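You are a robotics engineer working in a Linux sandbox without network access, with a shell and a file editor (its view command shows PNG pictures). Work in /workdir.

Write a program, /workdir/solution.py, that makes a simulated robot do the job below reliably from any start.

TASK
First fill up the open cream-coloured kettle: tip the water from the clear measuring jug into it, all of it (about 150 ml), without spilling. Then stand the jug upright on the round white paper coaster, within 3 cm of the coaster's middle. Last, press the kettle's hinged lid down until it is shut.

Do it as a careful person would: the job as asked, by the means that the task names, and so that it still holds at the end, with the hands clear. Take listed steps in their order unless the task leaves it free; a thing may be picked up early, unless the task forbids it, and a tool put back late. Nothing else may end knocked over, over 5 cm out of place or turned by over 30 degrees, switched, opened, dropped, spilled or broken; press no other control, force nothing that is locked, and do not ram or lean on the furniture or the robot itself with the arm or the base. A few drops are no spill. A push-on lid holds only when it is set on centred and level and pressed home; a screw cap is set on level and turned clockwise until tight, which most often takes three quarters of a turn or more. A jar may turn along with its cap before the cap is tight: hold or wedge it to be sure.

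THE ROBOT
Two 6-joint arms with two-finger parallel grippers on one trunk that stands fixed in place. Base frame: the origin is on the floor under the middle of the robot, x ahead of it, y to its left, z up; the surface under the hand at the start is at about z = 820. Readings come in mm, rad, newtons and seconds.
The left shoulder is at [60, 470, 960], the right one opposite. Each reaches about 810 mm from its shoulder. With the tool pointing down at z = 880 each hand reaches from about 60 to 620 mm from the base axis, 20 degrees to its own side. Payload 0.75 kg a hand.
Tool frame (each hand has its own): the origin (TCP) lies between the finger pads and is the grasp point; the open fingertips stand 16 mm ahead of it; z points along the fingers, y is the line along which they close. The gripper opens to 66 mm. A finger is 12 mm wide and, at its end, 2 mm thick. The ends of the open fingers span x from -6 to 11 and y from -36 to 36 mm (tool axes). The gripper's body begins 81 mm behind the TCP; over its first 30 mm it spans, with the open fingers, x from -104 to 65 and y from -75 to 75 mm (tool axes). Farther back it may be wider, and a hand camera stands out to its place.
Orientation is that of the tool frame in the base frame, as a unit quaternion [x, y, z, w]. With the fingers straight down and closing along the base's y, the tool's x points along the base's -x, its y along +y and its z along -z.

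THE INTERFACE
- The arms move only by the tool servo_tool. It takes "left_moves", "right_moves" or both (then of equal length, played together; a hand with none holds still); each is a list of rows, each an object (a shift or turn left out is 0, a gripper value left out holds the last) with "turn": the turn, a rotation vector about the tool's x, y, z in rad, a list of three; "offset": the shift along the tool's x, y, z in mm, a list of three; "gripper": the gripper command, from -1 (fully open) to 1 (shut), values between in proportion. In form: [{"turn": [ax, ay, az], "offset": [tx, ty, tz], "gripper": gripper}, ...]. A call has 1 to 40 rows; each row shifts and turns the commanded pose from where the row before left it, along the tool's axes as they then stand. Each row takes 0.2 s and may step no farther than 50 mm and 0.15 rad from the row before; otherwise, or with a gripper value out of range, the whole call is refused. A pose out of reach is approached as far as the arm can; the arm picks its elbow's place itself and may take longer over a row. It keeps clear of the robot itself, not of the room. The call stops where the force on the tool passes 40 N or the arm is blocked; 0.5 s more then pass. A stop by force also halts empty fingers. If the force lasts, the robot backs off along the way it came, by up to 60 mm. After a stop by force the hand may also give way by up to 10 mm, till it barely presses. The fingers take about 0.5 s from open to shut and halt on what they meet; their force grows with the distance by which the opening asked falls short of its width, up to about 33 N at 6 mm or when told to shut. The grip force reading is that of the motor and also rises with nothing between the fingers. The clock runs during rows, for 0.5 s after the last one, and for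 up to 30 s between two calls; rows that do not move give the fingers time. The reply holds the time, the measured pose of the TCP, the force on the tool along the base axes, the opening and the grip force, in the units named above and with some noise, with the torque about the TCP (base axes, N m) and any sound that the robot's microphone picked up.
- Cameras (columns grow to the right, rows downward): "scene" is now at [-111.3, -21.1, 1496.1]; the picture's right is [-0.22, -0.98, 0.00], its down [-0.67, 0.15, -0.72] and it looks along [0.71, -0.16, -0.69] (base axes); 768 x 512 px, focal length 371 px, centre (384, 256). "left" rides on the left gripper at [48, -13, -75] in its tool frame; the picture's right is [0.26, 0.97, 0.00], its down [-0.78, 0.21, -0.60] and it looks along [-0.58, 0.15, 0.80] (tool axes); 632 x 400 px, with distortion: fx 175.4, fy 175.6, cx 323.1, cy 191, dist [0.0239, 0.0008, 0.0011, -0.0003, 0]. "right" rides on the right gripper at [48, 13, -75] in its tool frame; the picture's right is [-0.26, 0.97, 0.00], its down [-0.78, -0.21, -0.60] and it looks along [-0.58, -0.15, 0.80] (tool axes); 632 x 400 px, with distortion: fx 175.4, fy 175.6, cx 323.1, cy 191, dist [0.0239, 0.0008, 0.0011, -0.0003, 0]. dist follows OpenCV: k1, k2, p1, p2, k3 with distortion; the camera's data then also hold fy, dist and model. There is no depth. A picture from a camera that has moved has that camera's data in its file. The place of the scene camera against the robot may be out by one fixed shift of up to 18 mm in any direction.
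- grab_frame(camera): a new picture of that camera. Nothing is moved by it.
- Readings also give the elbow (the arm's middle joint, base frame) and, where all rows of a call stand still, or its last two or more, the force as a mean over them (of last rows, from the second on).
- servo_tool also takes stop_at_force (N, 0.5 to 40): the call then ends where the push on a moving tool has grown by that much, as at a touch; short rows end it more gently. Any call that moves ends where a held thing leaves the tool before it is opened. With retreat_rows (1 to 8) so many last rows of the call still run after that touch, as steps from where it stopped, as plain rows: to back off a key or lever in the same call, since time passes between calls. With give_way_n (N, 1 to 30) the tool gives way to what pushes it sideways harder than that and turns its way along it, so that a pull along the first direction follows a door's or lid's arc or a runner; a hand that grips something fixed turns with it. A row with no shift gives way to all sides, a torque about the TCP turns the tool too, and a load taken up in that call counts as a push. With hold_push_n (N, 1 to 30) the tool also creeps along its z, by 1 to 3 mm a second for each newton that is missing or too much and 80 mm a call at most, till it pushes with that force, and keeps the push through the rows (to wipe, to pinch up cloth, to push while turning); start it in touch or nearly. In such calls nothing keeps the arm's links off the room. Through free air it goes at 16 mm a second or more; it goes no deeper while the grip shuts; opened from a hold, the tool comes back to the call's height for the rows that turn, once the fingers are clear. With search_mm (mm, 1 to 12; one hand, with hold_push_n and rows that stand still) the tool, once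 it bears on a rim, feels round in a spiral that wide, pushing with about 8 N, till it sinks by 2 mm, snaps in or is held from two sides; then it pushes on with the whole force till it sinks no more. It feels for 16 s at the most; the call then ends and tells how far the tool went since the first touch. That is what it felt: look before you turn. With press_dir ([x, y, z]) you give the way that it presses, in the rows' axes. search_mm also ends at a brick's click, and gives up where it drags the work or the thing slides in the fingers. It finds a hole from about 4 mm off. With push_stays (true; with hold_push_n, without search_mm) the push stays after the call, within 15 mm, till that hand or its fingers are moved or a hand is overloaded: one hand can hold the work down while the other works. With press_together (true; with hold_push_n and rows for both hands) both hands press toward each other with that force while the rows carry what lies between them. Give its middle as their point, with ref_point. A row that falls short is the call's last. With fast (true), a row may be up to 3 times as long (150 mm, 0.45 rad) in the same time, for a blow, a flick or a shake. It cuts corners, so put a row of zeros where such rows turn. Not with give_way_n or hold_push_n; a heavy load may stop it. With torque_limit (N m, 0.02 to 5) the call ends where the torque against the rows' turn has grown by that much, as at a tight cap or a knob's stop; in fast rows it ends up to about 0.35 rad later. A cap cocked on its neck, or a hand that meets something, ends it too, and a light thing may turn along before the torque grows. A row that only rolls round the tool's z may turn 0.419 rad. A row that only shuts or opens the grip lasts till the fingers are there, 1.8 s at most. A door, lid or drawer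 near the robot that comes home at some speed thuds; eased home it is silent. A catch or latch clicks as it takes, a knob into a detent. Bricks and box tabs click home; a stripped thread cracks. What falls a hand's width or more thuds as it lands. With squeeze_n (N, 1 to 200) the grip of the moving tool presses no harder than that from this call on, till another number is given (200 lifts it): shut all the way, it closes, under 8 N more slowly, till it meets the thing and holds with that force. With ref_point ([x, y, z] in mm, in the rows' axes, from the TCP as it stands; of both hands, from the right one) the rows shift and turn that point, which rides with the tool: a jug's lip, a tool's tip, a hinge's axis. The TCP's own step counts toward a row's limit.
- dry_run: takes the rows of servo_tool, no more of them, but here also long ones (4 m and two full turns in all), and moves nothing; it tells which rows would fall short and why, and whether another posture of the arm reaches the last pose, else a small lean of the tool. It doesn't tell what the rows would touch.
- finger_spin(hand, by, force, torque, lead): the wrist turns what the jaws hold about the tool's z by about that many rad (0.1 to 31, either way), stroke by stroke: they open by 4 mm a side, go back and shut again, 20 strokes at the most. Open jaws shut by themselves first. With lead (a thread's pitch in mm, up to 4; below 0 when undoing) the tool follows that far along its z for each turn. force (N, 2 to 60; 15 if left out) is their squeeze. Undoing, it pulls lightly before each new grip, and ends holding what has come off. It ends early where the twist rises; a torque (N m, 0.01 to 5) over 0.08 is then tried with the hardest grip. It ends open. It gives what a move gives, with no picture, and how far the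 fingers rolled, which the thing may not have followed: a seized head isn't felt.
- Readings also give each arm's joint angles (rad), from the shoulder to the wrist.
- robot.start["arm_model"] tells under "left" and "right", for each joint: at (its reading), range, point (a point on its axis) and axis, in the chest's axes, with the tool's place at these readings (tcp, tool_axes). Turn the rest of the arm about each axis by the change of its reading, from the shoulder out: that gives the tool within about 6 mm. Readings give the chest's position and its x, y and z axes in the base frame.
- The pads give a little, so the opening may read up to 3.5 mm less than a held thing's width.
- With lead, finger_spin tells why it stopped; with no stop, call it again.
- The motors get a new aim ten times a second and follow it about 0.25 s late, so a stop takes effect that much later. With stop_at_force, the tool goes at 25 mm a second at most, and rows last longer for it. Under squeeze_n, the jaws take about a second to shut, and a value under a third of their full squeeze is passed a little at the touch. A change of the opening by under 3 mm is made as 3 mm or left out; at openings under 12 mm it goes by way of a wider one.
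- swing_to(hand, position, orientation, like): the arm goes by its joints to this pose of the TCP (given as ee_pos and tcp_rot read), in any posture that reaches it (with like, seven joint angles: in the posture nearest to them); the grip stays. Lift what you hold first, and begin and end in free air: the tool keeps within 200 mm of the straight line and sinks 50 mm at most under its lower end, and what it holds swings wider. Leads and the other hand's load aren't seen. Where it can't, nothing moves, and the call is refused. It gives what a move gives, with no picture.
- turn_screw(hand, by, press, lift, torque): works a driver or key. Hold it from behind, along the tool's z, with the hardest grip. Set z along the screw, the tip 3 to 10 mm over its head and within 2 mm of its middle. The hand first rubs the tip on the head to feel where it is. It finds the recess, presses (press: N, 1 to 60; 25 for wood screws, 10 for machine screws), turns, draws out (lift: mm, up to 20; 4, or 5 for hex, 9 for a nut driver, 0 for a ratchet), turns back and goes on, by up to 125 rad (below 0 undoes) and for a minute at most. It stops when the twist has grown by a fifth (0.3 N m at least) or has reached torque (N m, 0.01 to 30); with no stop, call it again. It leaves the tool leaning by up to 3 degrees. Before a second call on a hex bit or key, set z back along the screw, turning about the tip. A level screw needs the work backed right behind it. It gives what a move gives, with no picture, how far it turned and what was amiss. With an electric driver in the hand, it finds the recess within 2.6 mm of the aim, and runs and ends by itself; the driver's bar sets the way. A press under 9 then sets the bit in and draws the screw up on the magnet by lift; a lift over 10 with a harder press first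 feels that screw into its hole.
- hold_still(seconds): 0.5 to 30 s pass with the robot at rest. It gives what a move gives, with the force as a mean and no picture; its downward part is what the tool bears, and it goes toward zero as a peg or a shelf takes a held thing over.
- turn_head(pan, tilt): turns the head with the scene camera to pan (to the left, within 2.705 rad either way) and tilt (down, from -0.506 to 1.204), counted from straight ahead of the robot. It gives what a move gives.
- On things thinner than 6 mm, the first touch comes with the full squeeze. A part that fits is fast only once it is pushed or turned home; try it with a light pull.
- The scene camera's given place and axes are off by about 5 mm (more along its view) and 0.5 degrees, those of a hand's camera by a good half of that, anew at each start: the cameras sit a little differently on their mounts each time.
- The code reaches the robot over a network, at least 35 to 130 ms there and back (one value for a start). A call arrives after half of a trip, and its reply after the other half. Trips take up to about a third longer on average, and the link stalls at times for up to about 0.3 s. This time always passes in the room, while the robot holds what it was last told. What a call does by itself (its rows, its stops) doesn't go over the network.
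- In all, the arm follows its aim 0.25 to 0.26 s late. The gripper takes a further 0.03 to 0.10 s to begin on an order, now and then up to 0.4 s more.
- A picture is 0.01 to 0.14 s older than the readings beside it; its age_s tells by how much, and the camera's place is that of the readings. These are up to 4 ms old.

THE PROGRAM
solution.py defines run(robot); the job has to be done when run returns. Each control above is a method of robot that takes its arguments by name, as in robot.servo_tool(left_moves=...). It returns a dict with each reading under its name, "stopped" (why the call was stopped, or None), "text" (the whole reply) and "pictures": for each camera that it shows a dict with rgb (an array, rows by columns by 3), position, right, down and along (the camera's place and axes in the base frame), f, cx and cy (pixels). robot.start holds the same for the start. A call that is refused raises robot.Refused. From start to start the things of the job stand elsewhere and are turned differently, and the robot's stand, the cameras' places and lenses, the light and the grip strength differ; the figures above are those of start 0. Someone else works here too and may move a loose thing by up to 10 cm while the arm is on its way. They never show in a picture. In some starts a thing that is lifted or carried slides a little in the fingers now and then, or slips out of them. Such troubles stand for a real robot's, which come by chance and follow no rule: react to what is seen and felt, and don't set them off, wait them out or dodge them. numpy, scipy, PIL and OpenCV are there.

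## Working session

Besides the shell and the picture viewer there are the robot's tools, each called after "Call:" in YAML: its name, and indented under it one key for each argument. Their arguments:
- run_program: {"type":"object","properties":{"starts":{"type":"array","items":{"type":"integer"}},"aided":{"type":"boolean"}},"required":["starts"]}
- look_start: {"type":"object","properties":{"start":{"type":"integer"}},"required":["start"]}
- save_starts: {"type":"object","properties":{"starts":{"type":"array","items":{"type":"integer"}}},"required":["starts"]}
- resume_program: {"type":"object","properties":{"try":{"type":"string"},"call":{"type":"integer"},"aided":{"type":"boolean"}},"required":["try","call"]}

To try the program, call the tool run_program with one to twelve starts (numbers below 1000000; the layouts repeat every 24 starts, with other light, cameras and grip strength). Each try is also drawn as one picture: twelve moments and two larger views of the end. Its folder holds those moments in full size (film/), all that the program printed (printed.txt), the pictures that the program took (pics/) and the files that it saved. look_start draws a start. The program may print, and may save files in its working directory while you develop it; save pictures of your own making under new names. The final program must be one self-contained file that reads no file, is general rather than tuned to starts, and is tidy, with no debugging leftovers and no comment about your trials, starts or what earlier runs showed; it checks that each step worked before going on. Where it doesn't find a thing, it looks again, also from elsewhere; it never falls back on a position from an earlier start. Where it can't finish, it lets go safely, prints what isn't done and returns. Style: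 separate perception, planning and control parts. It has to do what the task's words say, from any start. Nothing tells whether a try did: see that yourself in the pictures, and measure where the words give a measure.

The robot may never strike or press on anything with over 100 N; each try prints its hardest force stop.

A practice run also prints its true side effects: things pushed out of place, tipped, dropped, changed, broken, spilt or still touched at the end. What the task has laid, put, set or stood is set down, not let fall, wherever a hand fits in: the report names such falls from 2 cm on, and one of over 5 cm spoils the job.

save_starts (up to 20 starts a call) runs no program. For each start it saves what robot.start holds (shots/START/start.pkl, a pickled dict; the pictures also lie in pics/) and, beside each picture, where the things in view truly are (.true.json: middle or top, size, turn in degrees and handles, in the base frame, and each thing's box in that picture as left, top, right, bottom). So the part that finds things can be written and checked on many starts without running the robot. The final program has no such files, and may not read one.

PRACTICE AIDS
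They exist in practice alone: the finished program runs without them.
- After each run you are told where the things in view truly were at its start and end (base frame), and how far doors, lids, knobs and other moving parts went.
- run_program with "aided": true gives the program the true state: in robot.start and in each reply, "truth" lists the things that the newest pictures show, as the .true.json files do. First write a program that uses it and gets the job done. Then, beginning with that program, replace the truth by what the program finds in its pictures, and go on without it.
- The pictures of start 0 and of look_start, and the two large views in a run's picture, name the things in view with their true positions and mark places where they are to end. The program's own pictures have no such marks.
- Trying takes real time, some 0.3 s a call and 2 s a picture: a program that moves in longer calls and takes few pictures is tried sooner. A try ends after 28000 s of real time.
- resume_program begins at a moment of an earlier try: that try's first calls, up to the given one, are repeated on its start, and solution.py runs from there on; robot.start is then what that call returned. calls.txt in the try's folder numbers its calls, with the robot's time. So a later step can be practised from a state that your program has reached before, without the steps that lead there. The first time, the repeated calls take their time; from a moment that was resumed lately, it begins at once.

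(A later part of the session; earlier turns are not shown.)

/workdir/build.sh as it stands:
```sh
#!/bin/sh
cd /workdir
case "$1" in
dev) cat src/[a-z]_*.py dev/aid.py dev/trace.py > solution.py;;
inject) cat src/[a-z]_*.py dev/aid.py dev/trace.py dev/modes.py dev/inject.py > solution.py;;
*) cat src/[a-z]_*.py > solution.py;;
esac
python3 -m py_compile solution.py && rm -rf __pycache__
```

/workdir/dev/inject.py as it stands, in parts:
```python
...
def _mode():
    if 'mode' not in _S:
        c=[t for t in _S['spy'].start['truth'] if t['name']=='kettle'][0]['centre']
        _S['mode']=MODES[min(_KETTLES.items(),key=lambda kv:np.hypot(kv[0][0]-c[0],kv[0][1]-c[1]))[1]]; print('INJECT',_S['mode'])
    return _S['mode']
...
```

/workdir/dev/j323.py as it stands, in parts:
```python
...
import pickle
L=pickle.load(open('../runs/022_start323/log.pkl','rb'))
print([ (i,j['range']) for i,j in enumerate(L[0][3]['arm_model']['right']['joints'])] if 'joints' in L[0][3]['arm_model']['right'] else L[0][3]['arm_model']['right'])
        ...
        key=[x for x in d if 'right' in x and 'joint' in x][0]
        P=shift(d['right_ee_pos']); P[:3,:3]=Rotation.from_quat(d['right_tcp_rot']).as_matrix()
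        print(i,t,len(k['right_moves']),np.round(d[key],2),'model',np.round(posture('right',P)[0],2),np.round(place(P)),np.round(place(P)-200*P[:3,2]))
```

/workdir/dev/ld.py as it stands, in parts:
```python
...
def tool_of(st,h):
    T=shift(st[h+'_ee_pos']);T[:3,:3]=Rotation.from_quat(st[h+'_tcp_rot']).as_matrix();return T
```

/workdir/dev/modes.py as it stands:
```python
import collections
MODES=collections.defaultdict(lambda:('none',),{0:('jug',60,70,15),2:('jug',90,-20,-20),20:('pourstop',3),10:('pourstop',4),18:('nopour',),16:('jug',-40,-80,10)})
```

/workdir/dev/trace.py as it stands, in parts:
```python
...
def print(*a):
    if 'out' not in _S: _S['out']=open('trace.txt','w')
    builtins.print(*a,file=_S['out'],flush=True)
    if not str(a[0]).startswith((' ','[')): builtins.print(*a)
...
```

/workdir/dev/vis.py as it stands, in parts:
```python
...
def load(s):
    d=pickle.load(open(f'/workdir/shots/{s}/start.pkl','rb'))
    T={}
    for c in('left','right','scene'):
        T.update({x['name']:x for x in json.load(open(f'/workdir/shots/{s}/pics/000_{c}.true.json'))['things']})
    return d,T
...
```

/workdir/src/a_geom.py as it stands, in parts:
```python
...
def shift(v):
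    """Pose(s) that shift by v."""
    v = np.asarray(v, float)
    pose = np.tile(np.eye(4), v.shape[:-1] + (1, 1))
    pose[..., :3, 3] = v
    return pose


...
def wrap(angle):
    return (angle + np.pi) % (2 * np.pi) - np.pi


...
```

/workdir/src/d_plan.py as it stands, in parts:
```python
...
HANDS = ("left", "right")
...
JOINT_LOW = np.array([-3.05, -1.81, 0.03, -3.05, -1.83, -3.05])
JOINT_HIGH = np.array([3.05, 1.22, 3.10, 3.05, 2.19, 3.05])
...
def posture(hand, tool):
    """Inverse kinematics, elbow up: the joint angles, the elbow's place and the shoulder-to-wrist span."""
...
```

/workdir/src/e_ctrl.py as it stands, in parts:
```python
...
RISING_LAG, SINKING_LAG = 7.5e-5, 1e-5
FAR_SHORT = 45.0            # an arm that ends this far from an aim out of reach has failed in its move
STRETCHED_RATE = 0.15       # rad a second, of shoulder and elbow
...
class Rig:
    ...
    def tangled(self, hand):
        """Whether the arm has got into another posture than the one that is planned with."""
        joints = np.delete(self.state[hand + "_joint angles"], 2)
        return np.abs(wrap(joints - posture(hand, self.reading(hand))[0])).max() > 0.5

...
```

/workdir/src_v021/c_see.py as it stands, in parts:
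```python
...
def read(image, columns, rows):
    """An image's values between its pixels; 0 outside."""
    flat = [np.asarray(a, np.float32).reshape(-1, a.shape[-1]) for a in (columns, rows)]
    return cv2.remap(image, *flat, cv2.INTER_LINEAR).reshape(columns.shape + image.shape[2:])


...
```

```bash
cd /workdir/dev; OMP_NUM_THREADS=1 python3 - <<'E' &
from ld import *
for f in sorted(glob.glob('../runs/01[578]*/log.pkl')+glob.glob('../runs/02[01]*/log.pkl')):
    L=pickle.load(open(f,'rb'))
    for i,(n,t,k,d) in enumerate(L):
        for h in HANDS:
            if h+'_moves' in k:
                q=np.delete(d[h+'_joint angles'],2); m=posture(h,tool_of(d,h))[0]
                if np.abs(wrap(q-m)).max()>0.3: print(f[8:-8],i,t,h,np.round(q,2),np.round(m,2))
E
cd /workdir/dev; OMP_NUM_THREADS=1 python3 feas.py | cut -c1-250; wait
```

```text
015_start101 2 reach_for_jug left [ 1.57  0.76  1.55 -1.53  1.57  2.31] [-1.57  0.76  1.54  1.53  1.57 -2.31]
015_start101 5 steer_in left [ 1.44  0.82  1.47 -1.56  1.54  2.27] [-1.44  0.81  1.47  1.55  1.54 -2.27]
015_start101 7 steer_in left [ 1.39  0.82  1.45 -1.58  1.5   2.26] [-1.39  0.82  1.45  1.58  1.51 -2.26]
015_start101 9 steer_in left [ 1.28  0.85  1.38 -1.64  1.43  2.23] [-1.28  0.85  1.38  1.64  1.43 -2.23]
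015_start101 11 steer_in left [ 1.28  0.85  1.38 -1.64  1.43  2.22] [-1.28  0.85  1.38  1.64  1.43 -2.23]
015_start101 13 steer_in left [ 1.28  0.78  1.39 -1.63  1.42  2.18] [-1.28  0.78  1.39  1.63  1.42 -2.18]
015_start101 16 carry left [ 1.14  0.19  1.28  1.04  0.49 -0.38] [-1.14  0.19  1.28 -1.05  0.49  0.38]
015_start101 22 post_observer left [ 1.13  0.22  1.56  1.84  0.56 -1.13] [-1.13  0.22  1.56 -1.85  0.57  1.13]
015_start101 26 post_observer left [ 1.1   0.23  1.46  1.75  0.57 -0.8 ] [-1.1   0.23  1.46 -1.75  0.57  0.8 ]
015_start101 30 post_observer left [ 1.05  0.27  1.32  1.64  0.61 -0.46] [-1.05  0.27  1.33 -1.64  0.61  0.46]
015_start101 34 post_observer left [ 1.    0.32  1.2   1.53  0.65 -0.15] [-1.    0.32  1.2  -1.53  0.65  0.15]
015_start101 38 post_observer left [0.95 0.4  1.02 1.46 0.71 0.18] [-0.95  0.4   1.02 -1.45  0.71 -0.18]
015_start101 42 post_observer left [0.88 0.56 0.72 1.28 0.82 0.63] [-0.88  0.56  0.73 -1.28  0.82 -0.63]
015_start101 46 post_observer left [ 1.13  0.2   1.62  2.06  0.59 -1.31] [-1.13  0.2   1.62 -2.06  0.59  1.31]
015_start101 49 carry left [ 0.26  0.57  1.78  1.95  1.27 -2.43] [-0.27  0.57  1.78 -1.95  1.27  2.43]
015_start101 52 carry left [ 0.28  0.62  1.75  2.    1.27 -2.46] [-0.28  0.62  1.75 -2.    1.27  2.46]
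015_start101 54 carry left [ 0.28  0.65  1.74  2.    1.27 -2.47] [-0.28  0.64  1.75 -2.    1.27  2.47]
015_start101 55 touch_down left [ 0.28  0.69  1.74  2.01  1.28 -2.51] [-0.28  0.69  1.74 -2.01  1.28  2.51]
015_start101 56 touch_down left [ 0.28  0.7   1.74  2.01  1.29 -2.53] [-0.28  0.7   1.74 -2.01  1.29  2.53]
015_start101 57 touch_down left [ 0.28  0.71  1.73  2.02  1.3  -2.55] [-0.28  0.71  1.73 -2.01  1.3   2.55]
015_start101 58 withdraw left [ 0.28  0.72  1.73  2.02  1.3  -2.55] [-0.28  0.72  1.73 -2.01  1.3   2.54]
015_start101 59 withdraw left [ 0.15  0.64  1.85  1.92  1.4  -2.56] [-0.15  0.64  1.85 -1.91  1.4   2.56]
015_start102 2 reach_for_jug left [ 1.32  0.26  1.96 -1.33  1.16  2.13] [-1.33  0.26  1.96  1.33  1.16 -2.13]
015_start102 5 steer_in left [ 1.3   0.42  1.8  -1.41  1.16  2.05] [-1.3   0.42  1.8   1.41  1.17 -2.05]
015_start102 7 steer_in left [ 1.25  0.45  1.78 -1.45  1.13  2.06] [-1.25  0.45  1.78  1.45  1.13 -2.07]
015_start102 9 steer_in left [ 1.14  0.54  1.72 -1.52  1.04  2.08] [-1.14  0.54  1.72  1.53  1.04 -2.08]
015_start102 11 steer_in left [ 1.14  0.54  1.72 -1.52  1.04  2.07] [-1.14  0.54  1.72  1.52  1.04 -2.07]
015_start102 13 steer_in left [ 1.14  0.48  1.7  -1.47  1.04  1.98] [-1.14  0.47  1.7   1.46  1.04 -1.98]
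015_start102 16 carry left [ 1.28 -0.1   1.56  0.29  0.58  0.17] [-1.28 -0.1   1.56 -0.29  0.58 -0.17]
015_start102 22 post_observer left [ 1.17  0.1   1.54  1.04  0.64 -0.53] [-1.17  0.1   1.54 -1.04  0.64  0.53]
015_start102 26 post_observer left [ 1.1   0.14  1.45  1.13  0.77 -0.39] [-1.1   0.13  1.45 -1.13  0.77  0.39]
015_start102 30 post_observer left [ 1.03  0.18  1.36  1.24  0.87 -0.29] [-1.03  0.18  1.36 -1.24  0.87  0.29]
015_start102 34 post_observer left [ 0.95  0.23  1.3   1.38  0.99 -0.22] [-0.95  0.23  1.3  -1.38  0.99  0.22]
015_start102 38 post_observer left [ 0.87  0.29  1.26  1.56  1.07 -0.15] [-0.87  0.29  1.26 -1.56  1.07  0.15]
015_start102 42 post_observer left [ 0.81  0.38  1.18  1.7   1.12 -0.01] [-0.81  0.38  1.18 -1.7   1.12  0.01]
015_start102 46 post_observer left [ 1.17  0.06  1.65  1.23  0.62 -0.66] [-1.17  0.06  1.65 -1.23  0.62  0.66]
015_start102 49 carry left [-0.    0.35  1.77  1.09  1.25 -2.08] [ 0.    0.35  1.77 -1.09  1.26  2.07]
015_start102 52 carry left [ 0.    0.46  1.82  1.33  1.23 -2.33] [-0.    0.46  1.82 -1.33  1.24  2.33]
015_start102 54 carry left [ 0.02  0.48  1.83  1.37  1.23 -2.36] [-0.02  0.48  1.83 -1.37  1.23  2.36]
015_start102 55 touch_down left [ 0.02  0.52  1.83  1.39  1.22 -2.42] [-0.02  0.52  1.84 -1.39  1.22  2.42]
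015_start102 56 touch_down left [ 0.02  0.53  1.83  1.4   1.22 -2.44] [-0.02  0.53  1.84 -1.4   1.22  2.44]
015_start102 57 withdraw left [ 0.02  0.54  1.83  1.4   1.22 -2.44] [-0.02  0.54  1.84 -1.4   1.22  2.44]
015_start102 58 withdraw left [-0.12  0.46  1.84  1.28  1.34 -2.38] [ 0.12  0.46  1.84 -1.28  1.34  2.38]
015_start102 76 reach_for_jug left [-0.18  0.31  1.68  0.92  1.31 -2.04] [ 0.17  0.31  1.68 -0.92  1.31  2.04]
015_start102 79 steer_in left [-0.06  0.33  1.71  0.84  1.21 -1.93] [ 0.06  0.33  1.71 -0.84  1.21  1.93]
015_start102 81 steer_in left [-0.02  0.35  1.73  0.87  1.15 -1.94] [ 0.02  0.35  1.73 -0.87  1.16  1.94]
015_start102 83 steer_in left [ 0.07  0.43  1.74  0.93  1.04 -1.97] [-0.07  0.43  1.74 -0.93  1.05  1.97]
015_start102 85 steer_in left [ 0.07  0.43  1.74  0.93  1.04 -1.98] [-0.07  0.43  1.74 -0.93  1.05  1.98]
015_start102 86 steer_in left [ 0.08  0.43  1.74  0.93  1.04 -1.98] [-0.07  0.43  1.73 -0.93  1.04  1.97]
015_start102 87 steer_in left [ 0.08  0.43  1.74  0.94  1.04 -1.98] [-0.08  0.43  1.74 -0.94  1.04  1.98]
015_start102 88 steer_in left [ 0.08  0.43  1.74  0.94  1.03 -1.98] [-0.08  0.43  1.73 -0.94  1.04  1.98]
015_start102 89 steer_in left [ 0.08  0.43  1.74  0.94  1.03 -1.98] [-0.08  0.43  1.73 -0.94  1.04  1.99]
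015_start102 90 steer_in left [ 0.08  0.43  1.74  0.95  1.02 -1.99] [-0.08  0.43  1.73 -0.95  1.03  1.99]
015_start102 91 steer_in left [ 0.08  0.43  1.74  0.95  1.02 -1.99] [-0.08  0.43  1.74 -0.95  1.02  1.99]
015_start102 93 steer_in left [ 0.09  0.37  1.7   0.9   1.09 -1.87] [-0.09  0.37  1.71 -0.9   1.09  1.87]
015_start102 95 carry left [ 0.1   0.26  1.78  0.85  1.04 -1.87] [-0.1   0.26  1.78 -0.85  1.04  1.87]
015_start102 98 carry left [ 0.09  0.31  1.79  0.91  1.04 -2.  ] [-0.09  0.31  1.79 -0.91  1.04  2.  ]
015_start102 100 carry left [ 0.08  0.33  1.8   0.92  1.03 -2.03] [-0.08  0.33  1.8  -0.92  1.03  2.03]
015_start102 101 touch_down left [ 0.08  0.36  1.82  0.94  1.   -2.08] [-0.08  0.36  1.82 -0.94  1.    2.08]
015_start102 102 touch_down left [ 0.08  0.37  1.83  0.95  0.99 -2.1 ] [-0.08  0.37  1.83 -0.95  0.99  2.1 ]
015_start102 103 touch_down left [ 0.08  0.38  1.83  0.97  0.98 -2.12] [-0.08  0.38  1.83 -0.97  0.99  2.12]
015_start102 104 withdraw left [ 0.08  0.39  1.83  0.96  0.98 -2.12] [-0.08  0.39  1.83 -0.96  0.98  2.12]
015_start102 105 withdraw left [-0.04  0.27  1.82  0.87  1.14 -2.07] [ 0.04  0.27  1.82 -0.87  1.14  2.07]
015_start103 19 post_observer left [ 0.65  0.52  1.01  0.67  1.16 -1.05] [-0.65  0.52  1.01 -0.67  1.16  1.05]
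015_start103 62 reach_for_jug left [ 1.66  0.44  1.94 -1.66  1.2   2.38] [-1.66  0.44  1.95  1.66  1.2  -2.38]
015_start103 65 steer_in left [ 1.62  0.49  1.88 -1.64  1.17  2.37] [-1.62  0.49  1.88  1.64  1.17 -2.37]
015_start103 67 steer_in left [ 1.56  0.51  1.83 -1.66  1.12  2.35] [-1.56  0.51  1.84  1.67  1.12 -2.36]
015_start103 69 steer_in left [ 1.46  0.6   1.72 -1.73  1.06  2.32] [-1.46  0.6   1.73  1.73  1.06 -2.32]
015_start103 71 steer_in left [ 1.46  0.6   1.72 -1.74  1.06  2.32] [-1.46  0.6   1.72  1.73  1.06 -2.32]
015_start103 73 steer_in left [ 1.46  0.52  1.71 -1.67  1.05  2.21] [-1.46  0.52  1.71  1.67  1.05 -2.21]
015_start103 75 carry left [ 0.8   0.46  1.74 -2.15  0.57  2.4 ] [-0.8   0.46  1.74  2.16  0.57 -2.4 ]
015_start103 78 carry left [ 0.8   0.52  1.77 -2.27  0.62  2.56] [-0.8   0.52  1.77  2.27  0.62 -2.56]
015_start103 80 touch_down left [ 0.81  0.56  1.77 -2.33  0.67  2.6 ] [-0.81  0.56  1.77  2.33  0.67 -2.6 ]
015_start103 81 touch_down left [ 0.81  0.57  1.77 -2.34  0.68  2.6 ] [-0.81  0.57  1.77  2.35  0.68 -2.61]
015_start103 82 withdraw left [ 0.8   0.59  1.77 -2.33  0.68  2.63] [-0.8   0.59  1.77  2.33  0.68 -2.64]
015_start103 83 withdraw left [ 0.88  0.41  2.   -2.28  0.76  2.65] [-0.88  0.41  2.    2.29  0.76 -2.65]
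015_start104 37 reach_for_jug left [ 0.31  0.94  1.    1.16  1.92 -2.07] [-0.31  0.93  1.   -1.16  1.92  2.07]
015_start104 40 steer_in left [ 0.33  0.98  0.97  1.19  1.96 -2.05] [-0.33  0.98  0.97 -1.19  1.96  2.05]
015_start104 42 steer_in left [ 0.36  0.95  1.05  1.19  1.92 -2.09] [-0.36  0.95  1.05 -1.19  1.92  2.09]
015_start104 44 steer_in left [ 0.46  0.87  1.22  1.22  1.78 -2.15] [-0.46  0.87  1.21 -1.22  1.79  2.15]
015_start104 46 steer_in left [ 0.46  0.87  1.22  1.22  1.78 -2.15] [-0.46  0.87  1.22 -1.22  1.78  2.15]
015_start104 48 steer_in left [ 0.46  0.81  1.22  1.23  1.81 -2.1 ] [-0.46  0.81  1.21 -1.23  1.81  2.1 ]
015_start104 51 carry left [ 0.44  0.57  0.95  1.22  0.84 -1.8 ] [-0.44  0.57  0.95 -1.22  0.84  1.8 ]
015_start104 57 post_observer left [ 0.67  0.58  0.92  0.58  0.3  -1.32] [-0.67  0.58  0.92 -0.59  0.3   1.32]
015_start104 61 post_observer left [ 0.72  0.58  0.87  0.25  0.29 -1.18] [-0.72  0.58  0.87 -0.25  0.29  1.18]
015_start104 65 post_observer left [ 0.77  0.55  0.82 -0.07  0.34 -1.06] [-0.77  0.55  0.82  0.07  0.33  1.06]
015_start104 69 post_observer left [ 0.83  0.52  0.83 -0.32  0.33 -0.99] [-0.83  0.52  0.83  0.32  0.33  0.99]
015_start104 73 post_observer left [ 0.9   0.48  0.88 -0.71  0.31 -0.82] [-0.9   0.48  0.88  0.71  0.31  0.82]
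015_start104 77 post_observer left [ 0.98  0.49  0.87 -0.98  0.35 -0.8 ] [-0.98  0.49  0.87  0.98  0.35  0.79]
015_start104 81 post_observer left [ 0.63  0.61  0.86  0.7   0.37 -1.48] [-0.63  0.6   0.87 -0.71  0.37  1.49]
015_start104 84 carry left [ 0.63  0.32  2.05 -2.11  0.84  2.54] [-0.63  0.32  2.05  2.12  0.84 -2.54]
015_start104 87 carry left [ 0.64  0.39  2.03 -2.13  0.86  2.58] [-0.64  0.39  2.03  2.13  0.86 -2.58]
015_start104 89 touch_down left [ 0.64  0.44  2.03 -2.17  0.89  2.64] [-0.64  0.44  2.03  2.17  0.89 -2.65]
015_start104 90 touch_down left [ 0.64  0.46  2.03 -2.18  0.9   2.66] [-0.63  0.45  2.03  2.19  0.9  -2.67]
015_start104 91 touch_down left [ 0.64  0.46  2.03 -2.2   0.91  2.69] [-0.64  0.46  2.03  2.2   0.92 -2.69]
015_start104 92 withdraw left [ 0.64  0.47  2.03 -2.2   0.91  2.69] [-0.64  0.47  2.03  2.2   0.91 -2.69]
015_start104 93 withdraw left [ 0.76  0.31  2.21 -2.09  0.99  2.67] [-0.76  0.31  2.21  2.09  0.99 -2.67]
015_start105 2 reach_for_jug left [ 1.45  0.43  1.97 -1.5   1.36  2.39] [-1.45  0.43  1.97  1.5   1.36 -2.39]
015_start105 5 steer_in left [ 1.33  0.56  1.8  -1.48  1.37  2.32] [-1.33  0.56  1.8   1.48  1.37 -2.32]
015_start105 7 steer_in left [ 1.27  0.58  1.78 -1.5   1.35  2.31] [-1.27  0.58  1.78  1.51  1.35 -2.31]
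015_start105 9 steer_in left [ 1.16  0.63  1.71 -1.59  1.26  2.29] [-1.16  0.63  1.71  1.59  1.27 -2.29]
015_start105 11 steer_in left [ 1.16  0.63  1.71 -1.59  1.26  2.29] [-1.16  0.63  1.71  1.59  1.26 -2.29]
015_start105 12 steer_in left [ 1.16  0.63  1.71 -1.59  1.26  2.29] [-1.16  0.63  1.71  1.59  1.26 -2.29]
015_start105 13 steer_in left [ 1.16  0.63  1.71 -1.59  1.26  2.29] [-1.16  0.63  1.71  1.59  1.26 -2.29]
015_start105 14 steer_in left [ 1.17  0.63  1.71 -1.59  1.26  2.29] [-1.17  0.63  1.71  1.59  1.27 -2.29]
015_start105 16 steer_in left [ 1.17  0.55  1.71 -1.56  1.26  2.22] [-1.17  0.55  1.71  1.56  1.26 -2.22]
015_start105 19 carry left [ 1.    0.02  1.49  1.25  0.88 -0.68] [-1.01  0.02  1.49 -1.26  0.88  0.68]
015_start105 25 post_observer left [ 1.01  0.1   1.66  1.57  1.03 -0.94] [-1.01  0.1   1.66 -1.57  1.04  0.94]
015_start105 29 post_observer left [ 0.99  0.15  1.59  1.6   1.05 -0.74] [-0.99  0.15  1.59 -1.61  1.05  0.75]
015_start105 33 post_observer left [ 0.95  0.22  1.43  1.56  1.09 -0.44] [-0.95  0.22  1.43 -1.56  1.09  0.44]
015_start105 37 post_observer left [ 0.91  0.31  1.27  1.6   1.16 -0.24] [-0.9   0.31  1.28 -1.6   1.16  0.24]
015_start105 41 post_observer left [0.87 0.42 1.07 1.61 1.2  0.05] [-0.87  0.42  1.07 -1.61  1.2  -0.05]
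015_start105 45 post_observer left [0.83 0.6  0.77 1.59 1.23 0.41] [-0.83  0.6   0.77 -1.59  1.23 -0.41]
015_start105 49 post_observer left [ 1.    0.1   1.68  1.61  1.07 -0.97] [-1.    0.1   1.68 -1.61  1.07  0.97]
015_start105 52 carry left [ 0.15  0.34  2.02  1.82  1.14 -2.4 ] [-0.15  0.34  2.02 -1.82  1.14  2.4 ]
015_start105 55 carry left [ 0.16  0.39  2.02  1.94  1.13 -2.47] [-0.16  0.39  2.03 -1.94  1.13  2.47]
015_start105 56 carry left [ 0.17  0.4   2.03  1.94  1.13 -2.47] [-0.17  0.4   2.03 -1.94  1.13  2.47]
015_start105 58 touch_down left [ 0.17  0.47  2.04  1.96  1.15 -2.54] [-0.17  0.47  2.04 -1.96  1.15  2.54]
015_start105 59 touch_down left [ 0.17  0.48  2.04  1.97  1.16 -2.57] [-0.17  0.48  2.04 -1.97  1.16  2.57]
015_start105 60 withdraw left [ 0.17  0.48  2.04  1.97  1.16 -2.56] [-0.17  0.48  2.04 -1.97  1.16  2.56]
015_start105 61 withdraw left [ 0.    0.38  2.14  1.83  1.26 -2.54] [-0.01  0.38  2.14 -1.83  1.26  2.54]
015_start106 20 post_observer left [ 0.61  0.42  1.16  0.7   1.14 -1.13] [-0.61  0.42  1.16 -0.71  1.14  1.13]
015_start106 63 reach_for_jug left [ 1.48  0.59  1.67 -1.46  1.39  2.29] [-1.48  0.59  1.67  1.47  1.39 -2.29]
015_start106 66 steer_in left [ 1.39  0.64  1.62 -1.52  1.33  2.28] [-1.39  0.64  1.62  1.52  1.33 -2.28]
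015_start106 68 steer_in left [ 1.34  0.67  1.58 -1.56  1.31  2.27] [-1.34  0.67  1.58  1.56  1.31 -2.28]
015_start106 70 steer_in left [ 1.23  0.73  1.52 -1.64  1.22  2.27] [-1.23  0.72  1.52  1.63  1.22 -2.27]
015_start106 72 steer_in left [ 1.23  0.73  1.52 -1.64  1.22  2.26] [-1.23  0.73  1.52  1.64  1.22 -2.26]
015_start106 74 steer_in left [ 1.23  0.65  1.51 -1.6   1.21  2.18] [-1.23  0.65  1.51  1.6   1.21 -2.18]
015_start106 76 carry left [ 0.92  0.7   1.34 -1.68  0.95  2.02] [-0.92  0.7   1.34  1.68  0.95 -2.02]
015_start106 79 carry left [ 0.92  0.7   1.36 -1.68  0.9   2.04] [-0.92  0.7   1.36  1.68  0.9  -2.04]
015_start106 81 carry left [ 0.92  0.72  1.38 -1.7   0.9   2.08] [-0.92  0.72  1.38  1.7   0.9  -2.08]
015_start106 82 touch_down left [ 0.92  0.75  1.39 -1.73  0.9   2.12] [-0.92  0.75  1.39  1.73  0.9  -2.12]
015_start106 83 touch_down left [ 0.92  0.76  1.39 -1.74  0.9   2.14] [-0.92  0.76  1.39  1.74  0.9  -2.14]
015_start106 84 touch_down left [ 0.92  0.77  1.39 -1.76  0.91  2.15] [-0.92  0.77  1.39  1.76  0.91 -2.15]
015_start106 85 touch_down left [ 0.92  0.77  1.39 -1.77  0.91  2.15] [-0.92  0.77  1.39  1.77  0.91 -2.16]
015_start106 86 withdraw left [ 0.92  0.78  1.39 -1.77  0.91  2.16] [-0.92  0.78  1.39  1.77  0.91 -2.16]
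015_start106 87 withdraw left [ 1.02  0.64  1.58 -1.73  1.    2.2 ] [-1.02  0.64  1.58  1.73  1.01 -2.2 ]
015_start12 2 reach_for_jug left [ 1.34  0.58  1.69 -1.55  1.28  2.24] [-1.34  0.58  1.69  1.55  1.28 -2.25]
015_start12 5 steer_in left [ 1.26  0.61  1.69 -1.58  1.23  2.3 ] [-1.26  0.61  1.69  1.59  1.23 -2.3 ]
015_start12 7 steer_in left [ 1.21  0.65  1.63 -1.62  1.2   2.3 ] [-1.21  0.65  1.63  1.63  1.2  -2.3 ]
015_start12 9 steer_in left [ 1.11  0.72  1.53 -1.69  1.12  2.28] [-1.11  0.73  1.53  1.69  1.13 -2.28]
< truncated lines 142-1066 >
020_start2416 88 touch_down left [ 0.3   0.53  1.9   2.23  0.87 -2.62] [-0.3   0.53  1.9  -2.23  0.87  2.61]
020_start2416 89 touch_down left [ 0.3   0.54  1.89  2.24  0.88 -2.64] [-0.3   0.54  1.89 -2.24  0.89  2.63]
020_start2416 90 withdraw left [ 0.3   0.55  1.89  2.24  0.89 -2.63] [-0.3   0.55  1.89 -2.24  0.89  2.63]
020_start2416 91 withdraw left [ 0.18  0.38  2.09  2.15  0.97 -2.63] [-0.18  0.38  2.09 -2.15  0.97  2.63]
020_start2418 2 reach_for_jug left [ 0.79  0.18  1.3  -0.02  1.6   1.85] [-0.79  0.18  1.3   0.02  1.6  -1.85]
020_start2418 5 steer_in left [ 0.78  0.17  1.46 -0.02  1.42  1.83] [-0.78  0.17  1.46  0.02  1.43 -1.84]
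020_start2418 7 steer_in left [ 0.77  0.19  1.53 -0.02  1.35  1.83] [-0.77  0.19  1.53  0.02  1.35 -1.83]
020_start2418 9 steer_in left [ 0.76  0.24  1.64 -0.    1.19  1.8 ] [-0.76  0.24  1.64  0.    1.19 -1.8 ]
020_start2418 11 steer_in left [ 0.75  0.24  1.64 -0.    1.18  1.8 ] [-0.75  0.24  1.64  0.    1.19 -1.8 ]
020_start2418 13 steer_in left [0.75 0.23 1.56 0.   1.32 1.8 ] [-0.75  0.23  1.56  0.    1.32 -1.8 ]
020_start2418 14 steer_in left [ 0.76  0.21  1.56 -0.    1.31  1.8 ] [-0.76  0.21  1.56  0.    1.31 -1.8 ]
020_start2418 16 carry left [0.71 0.17 1.53 0.02 1.36 1.46] [-0.71  0.17  1.53 -0.02  1.36 -1.46]
020_start2418 19 carry left [0.69 0.21 1.52 0.04 1.33 1.37] [-0.69  0.21  1.52 -0.05  1.33 -1.37]
020_start2418 21 touch_down left [0.7  0.23 1.59 0.04 1.25 1.37] [-0.69  0.23  1.59 -0.04  1.25 -1.37]
020_start2418 22 touch_down left [0.7  0.23 1.6  0.04 1.24 1.37] [-0.69  0.23  1.6  -0.04  1.23 -1.37]
020_start2418 23 touch_down left [0.7  0.23 1.6  0.04 1.22 1.37] [-0.7   0.23  1.6  -0.04  1.22 -1.37]
020_start2418 24 touch_down left [0.7  0.23 1.61 0.04 1.2  1.37] [-0.7   0.23  1.61 -0.04  1.2  -1.37]
020_start2418 25 withdraw left [0.7  0.23 1.61 0.04 1.2  1.37] [-0.7   0.23  1.61 -0.04  1.2  -1.37]
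020_start2418 26 withdraw left [0.7  0.17 1.48 0.04 1.41 1.38] [-0.7   0.16  1.48 -0.04  1.41 -1.38]
020_start2418 29 reach_for_jug left [ 1.43  0.34  2.16 -1.77  1.17  2.47] [-1.43  0.34  2.16  1.77  1.17 -2.47]
020_start2418 32 steer_in left [ 1.33  0.44  2.   -1.78  1.13  2.39] [-1.33  0.45  1.99  1.77  1.13 -2.39]
020_start2418 34 steer_in left [ 1.27  0.48  1.94 -1.82  1.1   2.4 ] [-1.27  0.48  1.94  1.82  1.1  -2.4 ]
020_start2418 36 steer_in left [ 1.17  0.56  1.81 -1.87  1.01  2.37] [-1.17  0.56  1.81  1.87  1.02 -2.36]
020_start2418 38 steer_in left [ 1.17  0.56  1.81 -1.88  1.01  2.38] [-1.17  0.57  1.81  1.88  1.02 -2.38]
020_start2418 39 steer_in left [ 1.17  0.56  1.81 -1.88  1.01  2.38] [-1.17  0.56  1.81  1.88  1.01 -2.38]
020_start2418 40 steer_in left [ 1.18  0.56  1.81 -1.87  1.02  2.36] [-1.17  0.56  1.81  1.87  1.02 -2.36]
020_start2418 41 steer_in left [ 1.18  0.56  1.82 -1.87  1.02  2.38] [-1.17  0.56  1.82  1.87  1.02 -2.38]
020_start2418 43 steer_in left [ 1.18  0.47  1.82 -1.81  0.99  2.27] [-1.18  0.48  1.81  1.81  0.99 -2.27]
020_start2418 46 carry left [ 0.32  0.48  1.76  1.1   1.83 -2.34] [-0.32  0.48  1.75 -1.1   1.83  2.34]
020_start2418 49 carry left [ 0.32  0.51  1.79  1.11  1.81 -2.4 ] [-0.32  0.51  1.79 -1.11  1.81  2.39]
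020_start2418 51 touch_down left [ 0.32  0.56  1.79  1.11  1.78 -2.45] [-0.32  0.56  1.79 -1.11  1.79  2.45]
020_start2418 52 touch_down left [ 0.32  0.57  1.79  1.11  1.78 -2.47] [-0.32  0.57  1.79 -1.11  1.78  2.47]
020_start2418 53 touch_down left [ 0.32  0.58  1.79  1.11  1.78 -2.49] [-0.32  0.58  1.8  -1.11  1.78  2.49]
020_start2418 54 withdraw left [ 0.32  0.58  1.79  1.11  1.78 -2.49] [-0.32  0.58  1.79 -1.11  1.78  2.49]
020_start2418 55 withdraw left [ 0.2   0.61  1.65  1.04  1.92 -2.43] [-0.2   0.61  1.65 -1.05  1.91  2.43]
020_start2418 76 post_observer left [ 0.42  0.15  1.63  1.04  1.18 -2.56] [-0.42  0.15  1.63 -1.04  1.19  2.56]
020_start2418 118 reach_for_jug left [ 1.39  0.63  1.61 -1.    1.9   2.37] [-1.39  0.63  1.61  1.    1.91 -2.37]
020_start2418 121 steer_in left [ 1.4   0.63  1.67 -1.02  1.88  2.45] [-1.4   0.63  1.67  1.02  1.88 -2.45]
020_start2418 123 steer_in left [ 1.35  0.61  1.72 -1.03  1.83  2.46] [-1.36  0.61  1.72  1.04  1.83 -2.46]
020_start2418 125 steer_in left [ 1.24  0.57  1.83 -1.1   1.73  2.49] [-1.24  0.57  1.83  1.1   1.73 -2.49]
020_start2418 127 steer_in left [ 1.24  0.56  1.83 -1.1   1.72  2.49] [-1.24  0.56  1.83  1.1   1.72 -2.5 ]
020_start2418 128 steer_in left [ 1.24  0.56  1.83 -1.1   1.72  2.49] [-1.24  0.56  1.83  1.1   1.72 -2.5 ]
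020_start2418 129 steer_in left [ 1.25  0.57  1.83 -1.09  1.73  2.49] [-1.25  0.57  1.83  1.09  1.73 -2.49]
020_start2418 130 steer_in left [ 1.25  0.57  1.83 -1.09  1.73  2.49] [-1.25  0.57  1.83  1.09  1.73 -2.49]
020_start2418 132 steer_in left [ 1.25  0.49  1.83 -1.1   1.78  2.4 ] [-1.25  0.49  1.83  1.1   1.78 -2.4 ]
020_start2418 134 carry left [ 0.84  0.58  1.61 -1.48  1.44  2.2 ] [-0.84  0.58  1.6   1.48  1.44 -2.2 ]
020_start2418 137 carry left [ 0.84  0.62  1.57 -1.42  1.43  2.19] [-0.84  0.63  1.57  1.41  1.43 -2.2 ]
020_start2418 139 touch_down left [ 0.83  0.67  1.57 -1.42  1.42  2.25] [-0.84  0.67  1.57  1.42  1.42 -2.25]
020_start2418 140 touch_down left [ 0.83  0.68  1.57 -1.42  1.42  2.26] [-0.84  0.68  1.57  1.42  1.42 -2.26]
020_start2418 141 touch_down left [ 0.83  0.69  1.57 -1.43  1.42  2.28] [-0.83  0.69  1.57  1.43  1.42 -2.28]
020_start2418 142 withdraw left [ 0.83  0.69  1.57 -1.43  1.42  2.28] [-0.83  0.69  1.57  1.43  1.42 -2.28]
020_start2418 143 withdraw left [ 0.97  0.66  1.57 -1.35  1.53  2.28] [-0.97  0.66  1.57  1.35  1.53 -2.28]
020_start2420 2 reach_for_jug left [ 1.51  0.38  2.06 -1.46  1.4   2.43] [-1.51  0.38  2.06  1.46  1.4  -2.43]
020_start2420 5 steer_in left [ 1.43  0.45  1.96 -1.49  1.35  2.36] [-1.43  0.45  1.95  1.49  1.35 -2.36]
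020_start2420 7 steer_in left [ 1.37  0.46  1.94 -1.53  1.31  2.36] [-1.37  0.46  1.94  1.53  1.31 -2.36]
020_start2420 9 steer_in left [ 1.25  0.53  1.89 -1.64  1.25  2.39] [-1.25  0.53  1.89  1.64  1.25 -2.39]
020_start2420 11 steer_in left [ 1.25  0.53  1.89 -1.64  1.25  2.4 ] [-1.25  0.53  1.89  1.64  1.25 -2.39]
020_start2420 12 steer_in left [ 1.25  0.53  1.89 -1.64  1.25  2.39] [-1.25  0.53  1.89  1.64  1.25 -2.4 ]
020_start2420 13 steer_in left [ 1.25  0.53  1.89 -1.63  1.25  2.39] [-1.25  0.53  1.89  1.63  1.25 -2.39]
020_start2420 14 steer_in left [ 1.25  0.53  1.88 -1.63  1.25  2.38] [-1.26  0.53  1.89  1.62  1.25 -2.38]
020_start2420 16 steer_in left [ 1.25  0.44  1.88 -1.59  1.24  2.3 ] [-1.26  0.45  1.88  1.59  1.25 -2.3 ]
020_start2420 19 carry left [1.18 0.17 1.18 0.61 0.58 0.03] [-1.19  0.17  1.18 -0.61  0.58 -0.03]
020_start2420 25 post_observer left [ 1.24  0.28  1.41  1.56  0.35 -0.85] [-1.24  0.28  1.41 -1.57  0.36  0.85]
020_start2420 29 post_observer left [ 1.2   0.3   1.37  1.59  0.43 -0.63] [-1.2   0.3   1.37 -1.6   0.43  0.63]
020_start2420 33 post_observer left [ 1.15  0.33  1.32  1.63  0.48 -0.48] [-1.15  0.33  1.32 -1.62  0.48  0.48]
020_start2420 37 post_observer left [ 1.09  0.34  1.29  1.7   0.53 -0.37] [-1.09  0.34  1.29 -1.7   0.53  0.37]
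020_start2420 39 post_observer left [ 1.09  0.34  1.28  1.7   0.54 -0.37] [-1.09  0.34  1.29 -1.7   0.53  0.37]
020_start2420 40 post_observer left [ 1.23  0.27  1.42  1.63  0.4  -0.87] [-1.23  0.27  1.42 -1.63  0.4   0.87]
020_start2420 44 carry left [ 1.22  0.27  1.41  1.65  0.45 -0.9 ] [-1.22  0.27  1.41 -1.65  0.45  0.9 ]
020_start2420 50 post_observer left [ 1.25  0.28  1.46  2.02  0.35 -1.27] [-1.26  0.28  1.46 -2.02  0.35  1.28]
020_start2420 54 post_observer left [ 1.24  0.29  1.44  1.98  0.35 -1.02] [-1.24  0.29  1.44 -1.97  0.35  1.01]
020_start2420 58 post_observer left [ 1.16  0.3   1.4   1.98  0.46 -0.84] [-1.16  0.3   1.4  -1.98  0.46  0.84]
020_start2420 62 post_observer left [ 1.11  0.32  1.36  2.    0.5  -0.67] [-1.11  0.32  1.36 -2.    0.5   0.67]
020_start2420 66 post_observer left [ 1.05  0.37  1.26  1.96  0.53 -0.39] [-1.05  0.37  1.26 -1.96  0.53  0.39]
020_start2420 70 post_observer left [ 0.98  0.42  1.2   1.98  0.57 -0.15] [-0.98  0.42  1.2  -1.98  0.57  0.15]
020_start2420 74 post_observer left [ 1.23  0.27  1.51  2.02  0.42 -1.26] [-1.22  0.27  1.51 -2.02  0.42  1.26]
020_start2420 78 carry left [ 0.17  0.38  2.03  2.22  0.89 -2.53] [-0.17  0.38  2.03 -2.22  0.89  2.53]
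020_start2420 81 carry left [ 0.17  0.46  2.02  2.27  0.96 -2.65] [-0.17  0.46  2.02 -2.27  0.95  2.65]
020_start2420 83 touch_down left [ 0.16  0.52  2.02  2.29  1.   -2.72] [-0.16  0.52  2.02 -2.29  1.    2.72]
020_start2420 84 touch_down left [ 0.16  0.52  2.02  2.3   1.01 -2.74] [-0.16  0.52  2.02 -2.3   1.01  2.74]
020_start2420 85 withdraw left [ 0.16  0.52  2.02  2.29  1.01 -2.74] [-0.16  0.52  2.02 -2.29  1.01  2.73]
020_start2420 86 withdraw left [ 0.03  0.4   2.2   2.2   1.1  -2.73] [-0.03  0.41  2.2  -2.2   1.1   2.73]
020_start2420 89 reach_for_jug left [-0.12  0.17  2.28  1.94  1.03 -2.49] [ 0.12  0.17  2.28 -1.94  1.03  2.5 ]
020_start2420 92 steer_in left [ 0.03  0.32  2.26  2.14  0.99 -2.63] [-0.03  0.32  2.26 -2.14  0.99  2.63]
020_start2420 94 steer_in left [ 0.07  0.35  2.18  2.17  0.96 -2.63] [-0.07  0.36  2.18 -2.17  0.96  2.63]
020_start2420 96 steer_in left [ 0.17  0.46  2.02  2.25  0.88 -2.64] [-0.17  0.46  2.03 -2.25  0.88  2.64]
020_start2420 98 steer_in left [ 0.17  0.46  2.02  2.26  0.88 -2.64] [-0.17  0.46  2.02 -2.26  0.88  2.64]
020_start2420 99 steer_in left [ 0.17  0.46  2.02  2.26  0.88 -2.64] [-0.17  0.46  2.02 -2.25  0.88  2.63]
020_start2420 100 steer_in left [ 0.16  0.46  2.02  2.25  0.88 -2.64] [-0.16  0.46  2.03 -2.25  0.89  2.64]
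020_start2420 101 steer_in left [ 0.16  0.46  2.03  2.25  0.89 -2.64] [-0.16  0.46  2.03 -2.25  0.89  2.64]
020_start2420 103 steer_in left [ 0.16  0.36  2.03  2.17  0.83 -2.52] [-0.16  0.36  2.03 -2.17  0.83  2.52]
020_start2420 105 carry left [ 0.24  0.25  2.09  2.32  0.7  -2.6 ] [-0.24  0.25  2.09 -2.32  0.7   2.6 ]
020_start2420 108 carry left [ 0.26  0.32  2.13  2.49  0.77 -2.76] [-0.26  0.32  2.13 -2.49  0.77  2.76]
020_start2420 110 touch_down left [ 0.26  0.39  2.13  2.54  0.83 -2.82] [-0.27  0.39  2.14 -2.54  0.83  2.83]
020_start2420 111 touch_down left [ 0.26  0.4   2.14  2.55  0.84 -2.84] [-0.27  0.4   2.14 -2.55  0.84  2.85]
020_start2420 112 touch_down left [ 0.26  0.41  2.14  2.56  0.86 -2.87] [-0.27  0.41  2.14 -2.56  0.86  2.87]
020_start2420 113 withdraw left [ 0.26  0.41  2.13  2.56  0.86 -2.87] [-0.27  0.41  2.14 -2.56  0.86  2.86]
020_start2420 114 withdraw left [ 0.16  0.25  2.34  2.45  0.92 -2.84] [-0.16  0.25  2.35 -2.45  0.93  2.84]
0 26 spots 3 mugs | pour right g1 take 1.0 w0.78 m21 route 2.1 sp 549,563 | down ([369.0, 166.0], 105) | left g1 ([661.0, 220.0], 90) take [1.3 1.3] sp 467,534 | lid right 3.9
1 30 spots 3 mugs | pour right g1 take 1.1 w1.00 m29 route 1.5 sp 462,440 | down ([474.0, 32.0], 75) | left g1 ([721.0, 200.0], 40) take [1.3 1.3] sp 520,501 | lid right 5.0
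2 21 spots 4 mugs | pour left g1 take 1.3 w0.98 m29 route 1.4 sp 388,558 | coaster ([489.0, 222.0], 0) 1.3 sp 341 | lid right 4.0
3 18 spots 4 mugs | pour left g1 take 1.3 w0.75 m19 route 1.5 sp 379,552 | coaster ([587.0, 271.0], 20) 1.3 sp 377 | lid right 4.2
4 16 spots 4 mugs | pour right g1 take 1.3 w1.00 m29 route 1.4 sp 504,496 | down ([359.0, 119.0], 90) | left g1 ([662.0, 168.0], 80) take [1.3 1.3] sp 457,537 | lid right 4.6
5 14 spots 4 mugs | STAGE left g1 ([402.0, 90.0], 91)->([362.0, 90.0], 0) sp 501,281 | pour right g10 take 0.9 w0.95 m24 route 1.5 sp 438,452 | down ([402.0, 90.0], -45) | left g9 ([624.0, 171.0], -50) take [1.1 1.3] sp 470,500 | lid right 6.2
6 22 spots 3 mugs | pour left g1 take 0.4 w0.95 m24 route 1.6 sp 408,544 | coaster ([602.0, 330.0], 30) 1.3 sp 367 | lid right 3.6
7 21 spots 3 mugs | pour right g1 take 1.3 w0.75 m19 route 2.3 sp 421,550 | down ([331.0, 39.0], 60) | left g1 ([577.0, 192.0], 70) take [1.3 1.3] sp 420,428 | lid right 3.6
8 22 spots 4 mugs | STAGE left g1 ([347.0, 133.0], 91)->([347.0, 133.0], 0) sp 443,242 | pour right g11 take 0.8 w0.87 m24 route 1.7 sp 499,552 | down ([347.0, 133.0], -30) | left g1 ([565.0, 165.0], 0) take [1.3 1.3] sp 326,427 | lid right 5.4
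9 30 spots 4 mugs | no coaster | pour left g1 take 1.3 w0.90 m24 route 1.3 sp 418,562 | coaster ([566.0, 258.0], 10) 1.1 sp 383 | lid right 3.7
10 26 spots 3 mugs | no coaster | pour right g0 take 1.2 w0.75 m19 route 2.2 sp 514,546 | down ([425.0, 109.0], 90) | left g1 ([600.0, 250.0], 90) take [1.3 1.3] sp 485,468 | lid right 3.8
11 23 spots 5 mugs | STAGE left g1 ([288.0, 64.0], 90)->([288.0, 64.0], -30) sp 501,311 | pour right g9 take 1.3 w1.00 m30 route 1.3 sp 419,347 | down ([288.0, 64.0], -30) | left g1 ([558.0, 151.0], 10) take [1.3 1.3] sp 311,401 | lid right 6.2
12 29 spots 3 mugs | STAGE left g1 ([468.0, 137.0], 91)->([468.0, 137.0], 0) sp 482,346 | pour right g9 take 1.3 w1.00 m29 route 1.3 sp 521,488 | down ([428.0, 97.0], -45) | left g10 ([747.0, 207.0], -80) take [0.9 0.5] sp 469,537 | lid right 5.3
13 15 spots 3 mugs | no coaster | STAGE left g1 ([471.0, 223.0], 91)->([431.0, 183.0], 105) sp 410,475 | pour right g1 take 0.7 w1.00 m31 route 2.0 sp 555,542 | down ([431.0, 183.0], 105) | left g1 ([611.0, 250.0], 90) take [0.7 1.3] sp 475,477 | lid
14 30 spots 4 mugs | STAGE left g37 ([508.0, 91.0], 91)->([428.0, 131.0], 165) sp 550,537 | pour left g9 take 1.3 w0.79 m29 route 0.8 sp 537,571 | coaster ([654.0, 217.0], -80) 1.3 sp 435 | lid right 5.2
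15 30 spots 2 mugs | pour left g1 take 1.3 w0.66 m19 route 1.3 sp 353,565 | coaster ([613.0, 348.0], 20) 1.3 sp 400 | lid right 3.7
16 22 spots 5 mugs | pour right g1 take 1.3 w1.00 m29 route 1.8 sp 528,517 | down ([300.0, 153.0], 90) | left g1 ([621.0, 266.0], 40) take [1.3 1.3] sp 412,385 | lid right 4.6
17 16 spots 5 mugs | pour left g1 take 1.3 w0.83 m21 route 1.4 sp 401,556 | coaster ([496.0, 172.0], 0) 1.3 sp 359 | lid right 3.8
18 18 spots 3 mugs | no coaster | STAGE left g36 ([437.0, 152.0], 91)->([437.0, 152.0], 75) sp 464,462 | pour left g1 take 1.0 w0.75 m19 route 1.6 sp 395,543 | coaster ([570.0, 162.0], 0) 1.3 sp 433 | lid right 5.1
19 30 spots 3 mugs | no coaster | STAGE left g1 ([498.0, 215.0], 93)->([338.0, 175.0], 105) sp 437,449 | pour right g1 take 1.3 w0.98 m26 route 1.3 sp 519,504 | down ([338.0, 175.0], 105) | left g1 ([600.0, 250.0], 90) take [1.3 1.3] sp 449,468 | lid
20 30 spots 4 mugs | pour left g1 take 1.3 w0.92 m29 route 1.1 sp 385,553 | coaster ([598.0, 340.0], 50) 0.9 sp 341 | lid right 4.3
21 30 spots 5 mugs | pour right g1 take 1.1 w1.00 m31 route 1.3 sp 547,515 | down ([497.0, 115.0], 90) | left g1 ([633.0, 284.0], 90) take [1.3 1.3] sp 511,473 | lid right 4.6
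22 24 spots 5 mugs | pour right g1 take 0.7 w1.00 m31 route 1.4 sp 509,511 | coaster ([490.0, 196.0], 110) 0.2 sp 586 | lid right 4.2
23 25 spots 4 mugs | no coaster | pour right g1 take 0.8 w1.00 m29 route 1.5 sp 540,441 | down ([407.0, 146.0], 90) | left g1 ([600.0, 250.0], 90) take [1.1 1.3] sp 445,468 | lid right 4.5
```

```bash
cd /workdir && python3 - <<'E'
def sub(f,a,b):
    s=open(f).read(); assert s.count(a)==1,(f,a,s.count(a)); open(f,'w').write(s.replace(a,b))
C='src/e_ctrl.py'
sub(C,'''np.delete(self.state[hand + "_joint angles"], 2)''','''np.delete(self.state[hand + "_joint angles"], 2) * JOINT_SENSE[hand]''')
sub(C,'''FAR_SHORT = 45.0 ''','''JOINT_SENSE = {"left": np.array([-1, 1, 1, -1, 1, -1]), "right": 1}     # the left arm's readings are mirrored
FAR_SHORT = 45.0 ''')
s=open('dev/inject.py').read()
s+='''
_jr=joint_room
def joint_room(hand,tool,loaded=False):
    if 'spy' not in _S or _mode()[0]!='tangle': return _jr(hand,tool,loaded)
    q, _, span = posture(hand, tool)
    to_limit = np.minimum(q - JOINT_LOW, JOINT_HIGH - q).min(-1)
    return np.minimum.reduce([(597 - span) / (45 if loaded else 22), (to_limit - 0.05) / 0.2, (q[..., 4] - 0.2) / 0.25])
_ppv=plan_pour_vantage
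def plan_pour_vantage(space,*a):
    if _mode()[0]!='tangle': return _ppv(space,*a)
    return _TANGLE
'''
import pickle,sys
sys.path.insert(0,'dev')
import numpy as np
from scipy.spatial.transform import Rotation
d=pickle.load(open('runs/022_start323/log.pkl','rb'))[21][3]
s+='_TANGLE=shift(%r); _TANGLE[:3,:3]=Rotation.from_quat(%r).as_matrix(); _TANGLE=shift([-3,3,-10])@_TANGLE\n'%(list(d['right_ee_pos']),list(d['right_tcp_rot']))
open('dev/inject.py','w').write(s)
open('dev/modes.py','w').write("import collections\nMODES=collections.defaultdict(lambda:('none',),{11:('tangle',)})\n")
E
cd dev; OMP_NUM_THREADS=1 python3 - <<'E'
from ld import *
worst=[]
for f in sorted(glob.glob('../runs/01[578]*/log.pkl')+glob.glob('../runs/02*/log.pkl')):
    L=pickle.load(open(f,'rb')); m=0
    for n,t,k,d in L:
        if 'left_ee_pos' in d:
            for h in HANDS: m=max(m,np.abs(wrap(np.delete(d[h+'_joint angles'],2)*JOINT_SENSE[h]-posture(h,tool_of(d,h))[0])).max())
    worst.append((round(float(m),2),f[8:-8]))
print(sorted(worst)[::-1][:6])
E
cd ..; ./build.sh inject
```

```text
[(3.14, '022_start323'), (0.01, '020_start2420'), (0.01, '020_start2418'), (0.01, '020_start2411'), (0.01, '020_start2410'), (0.01, '020_start2408')]
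```

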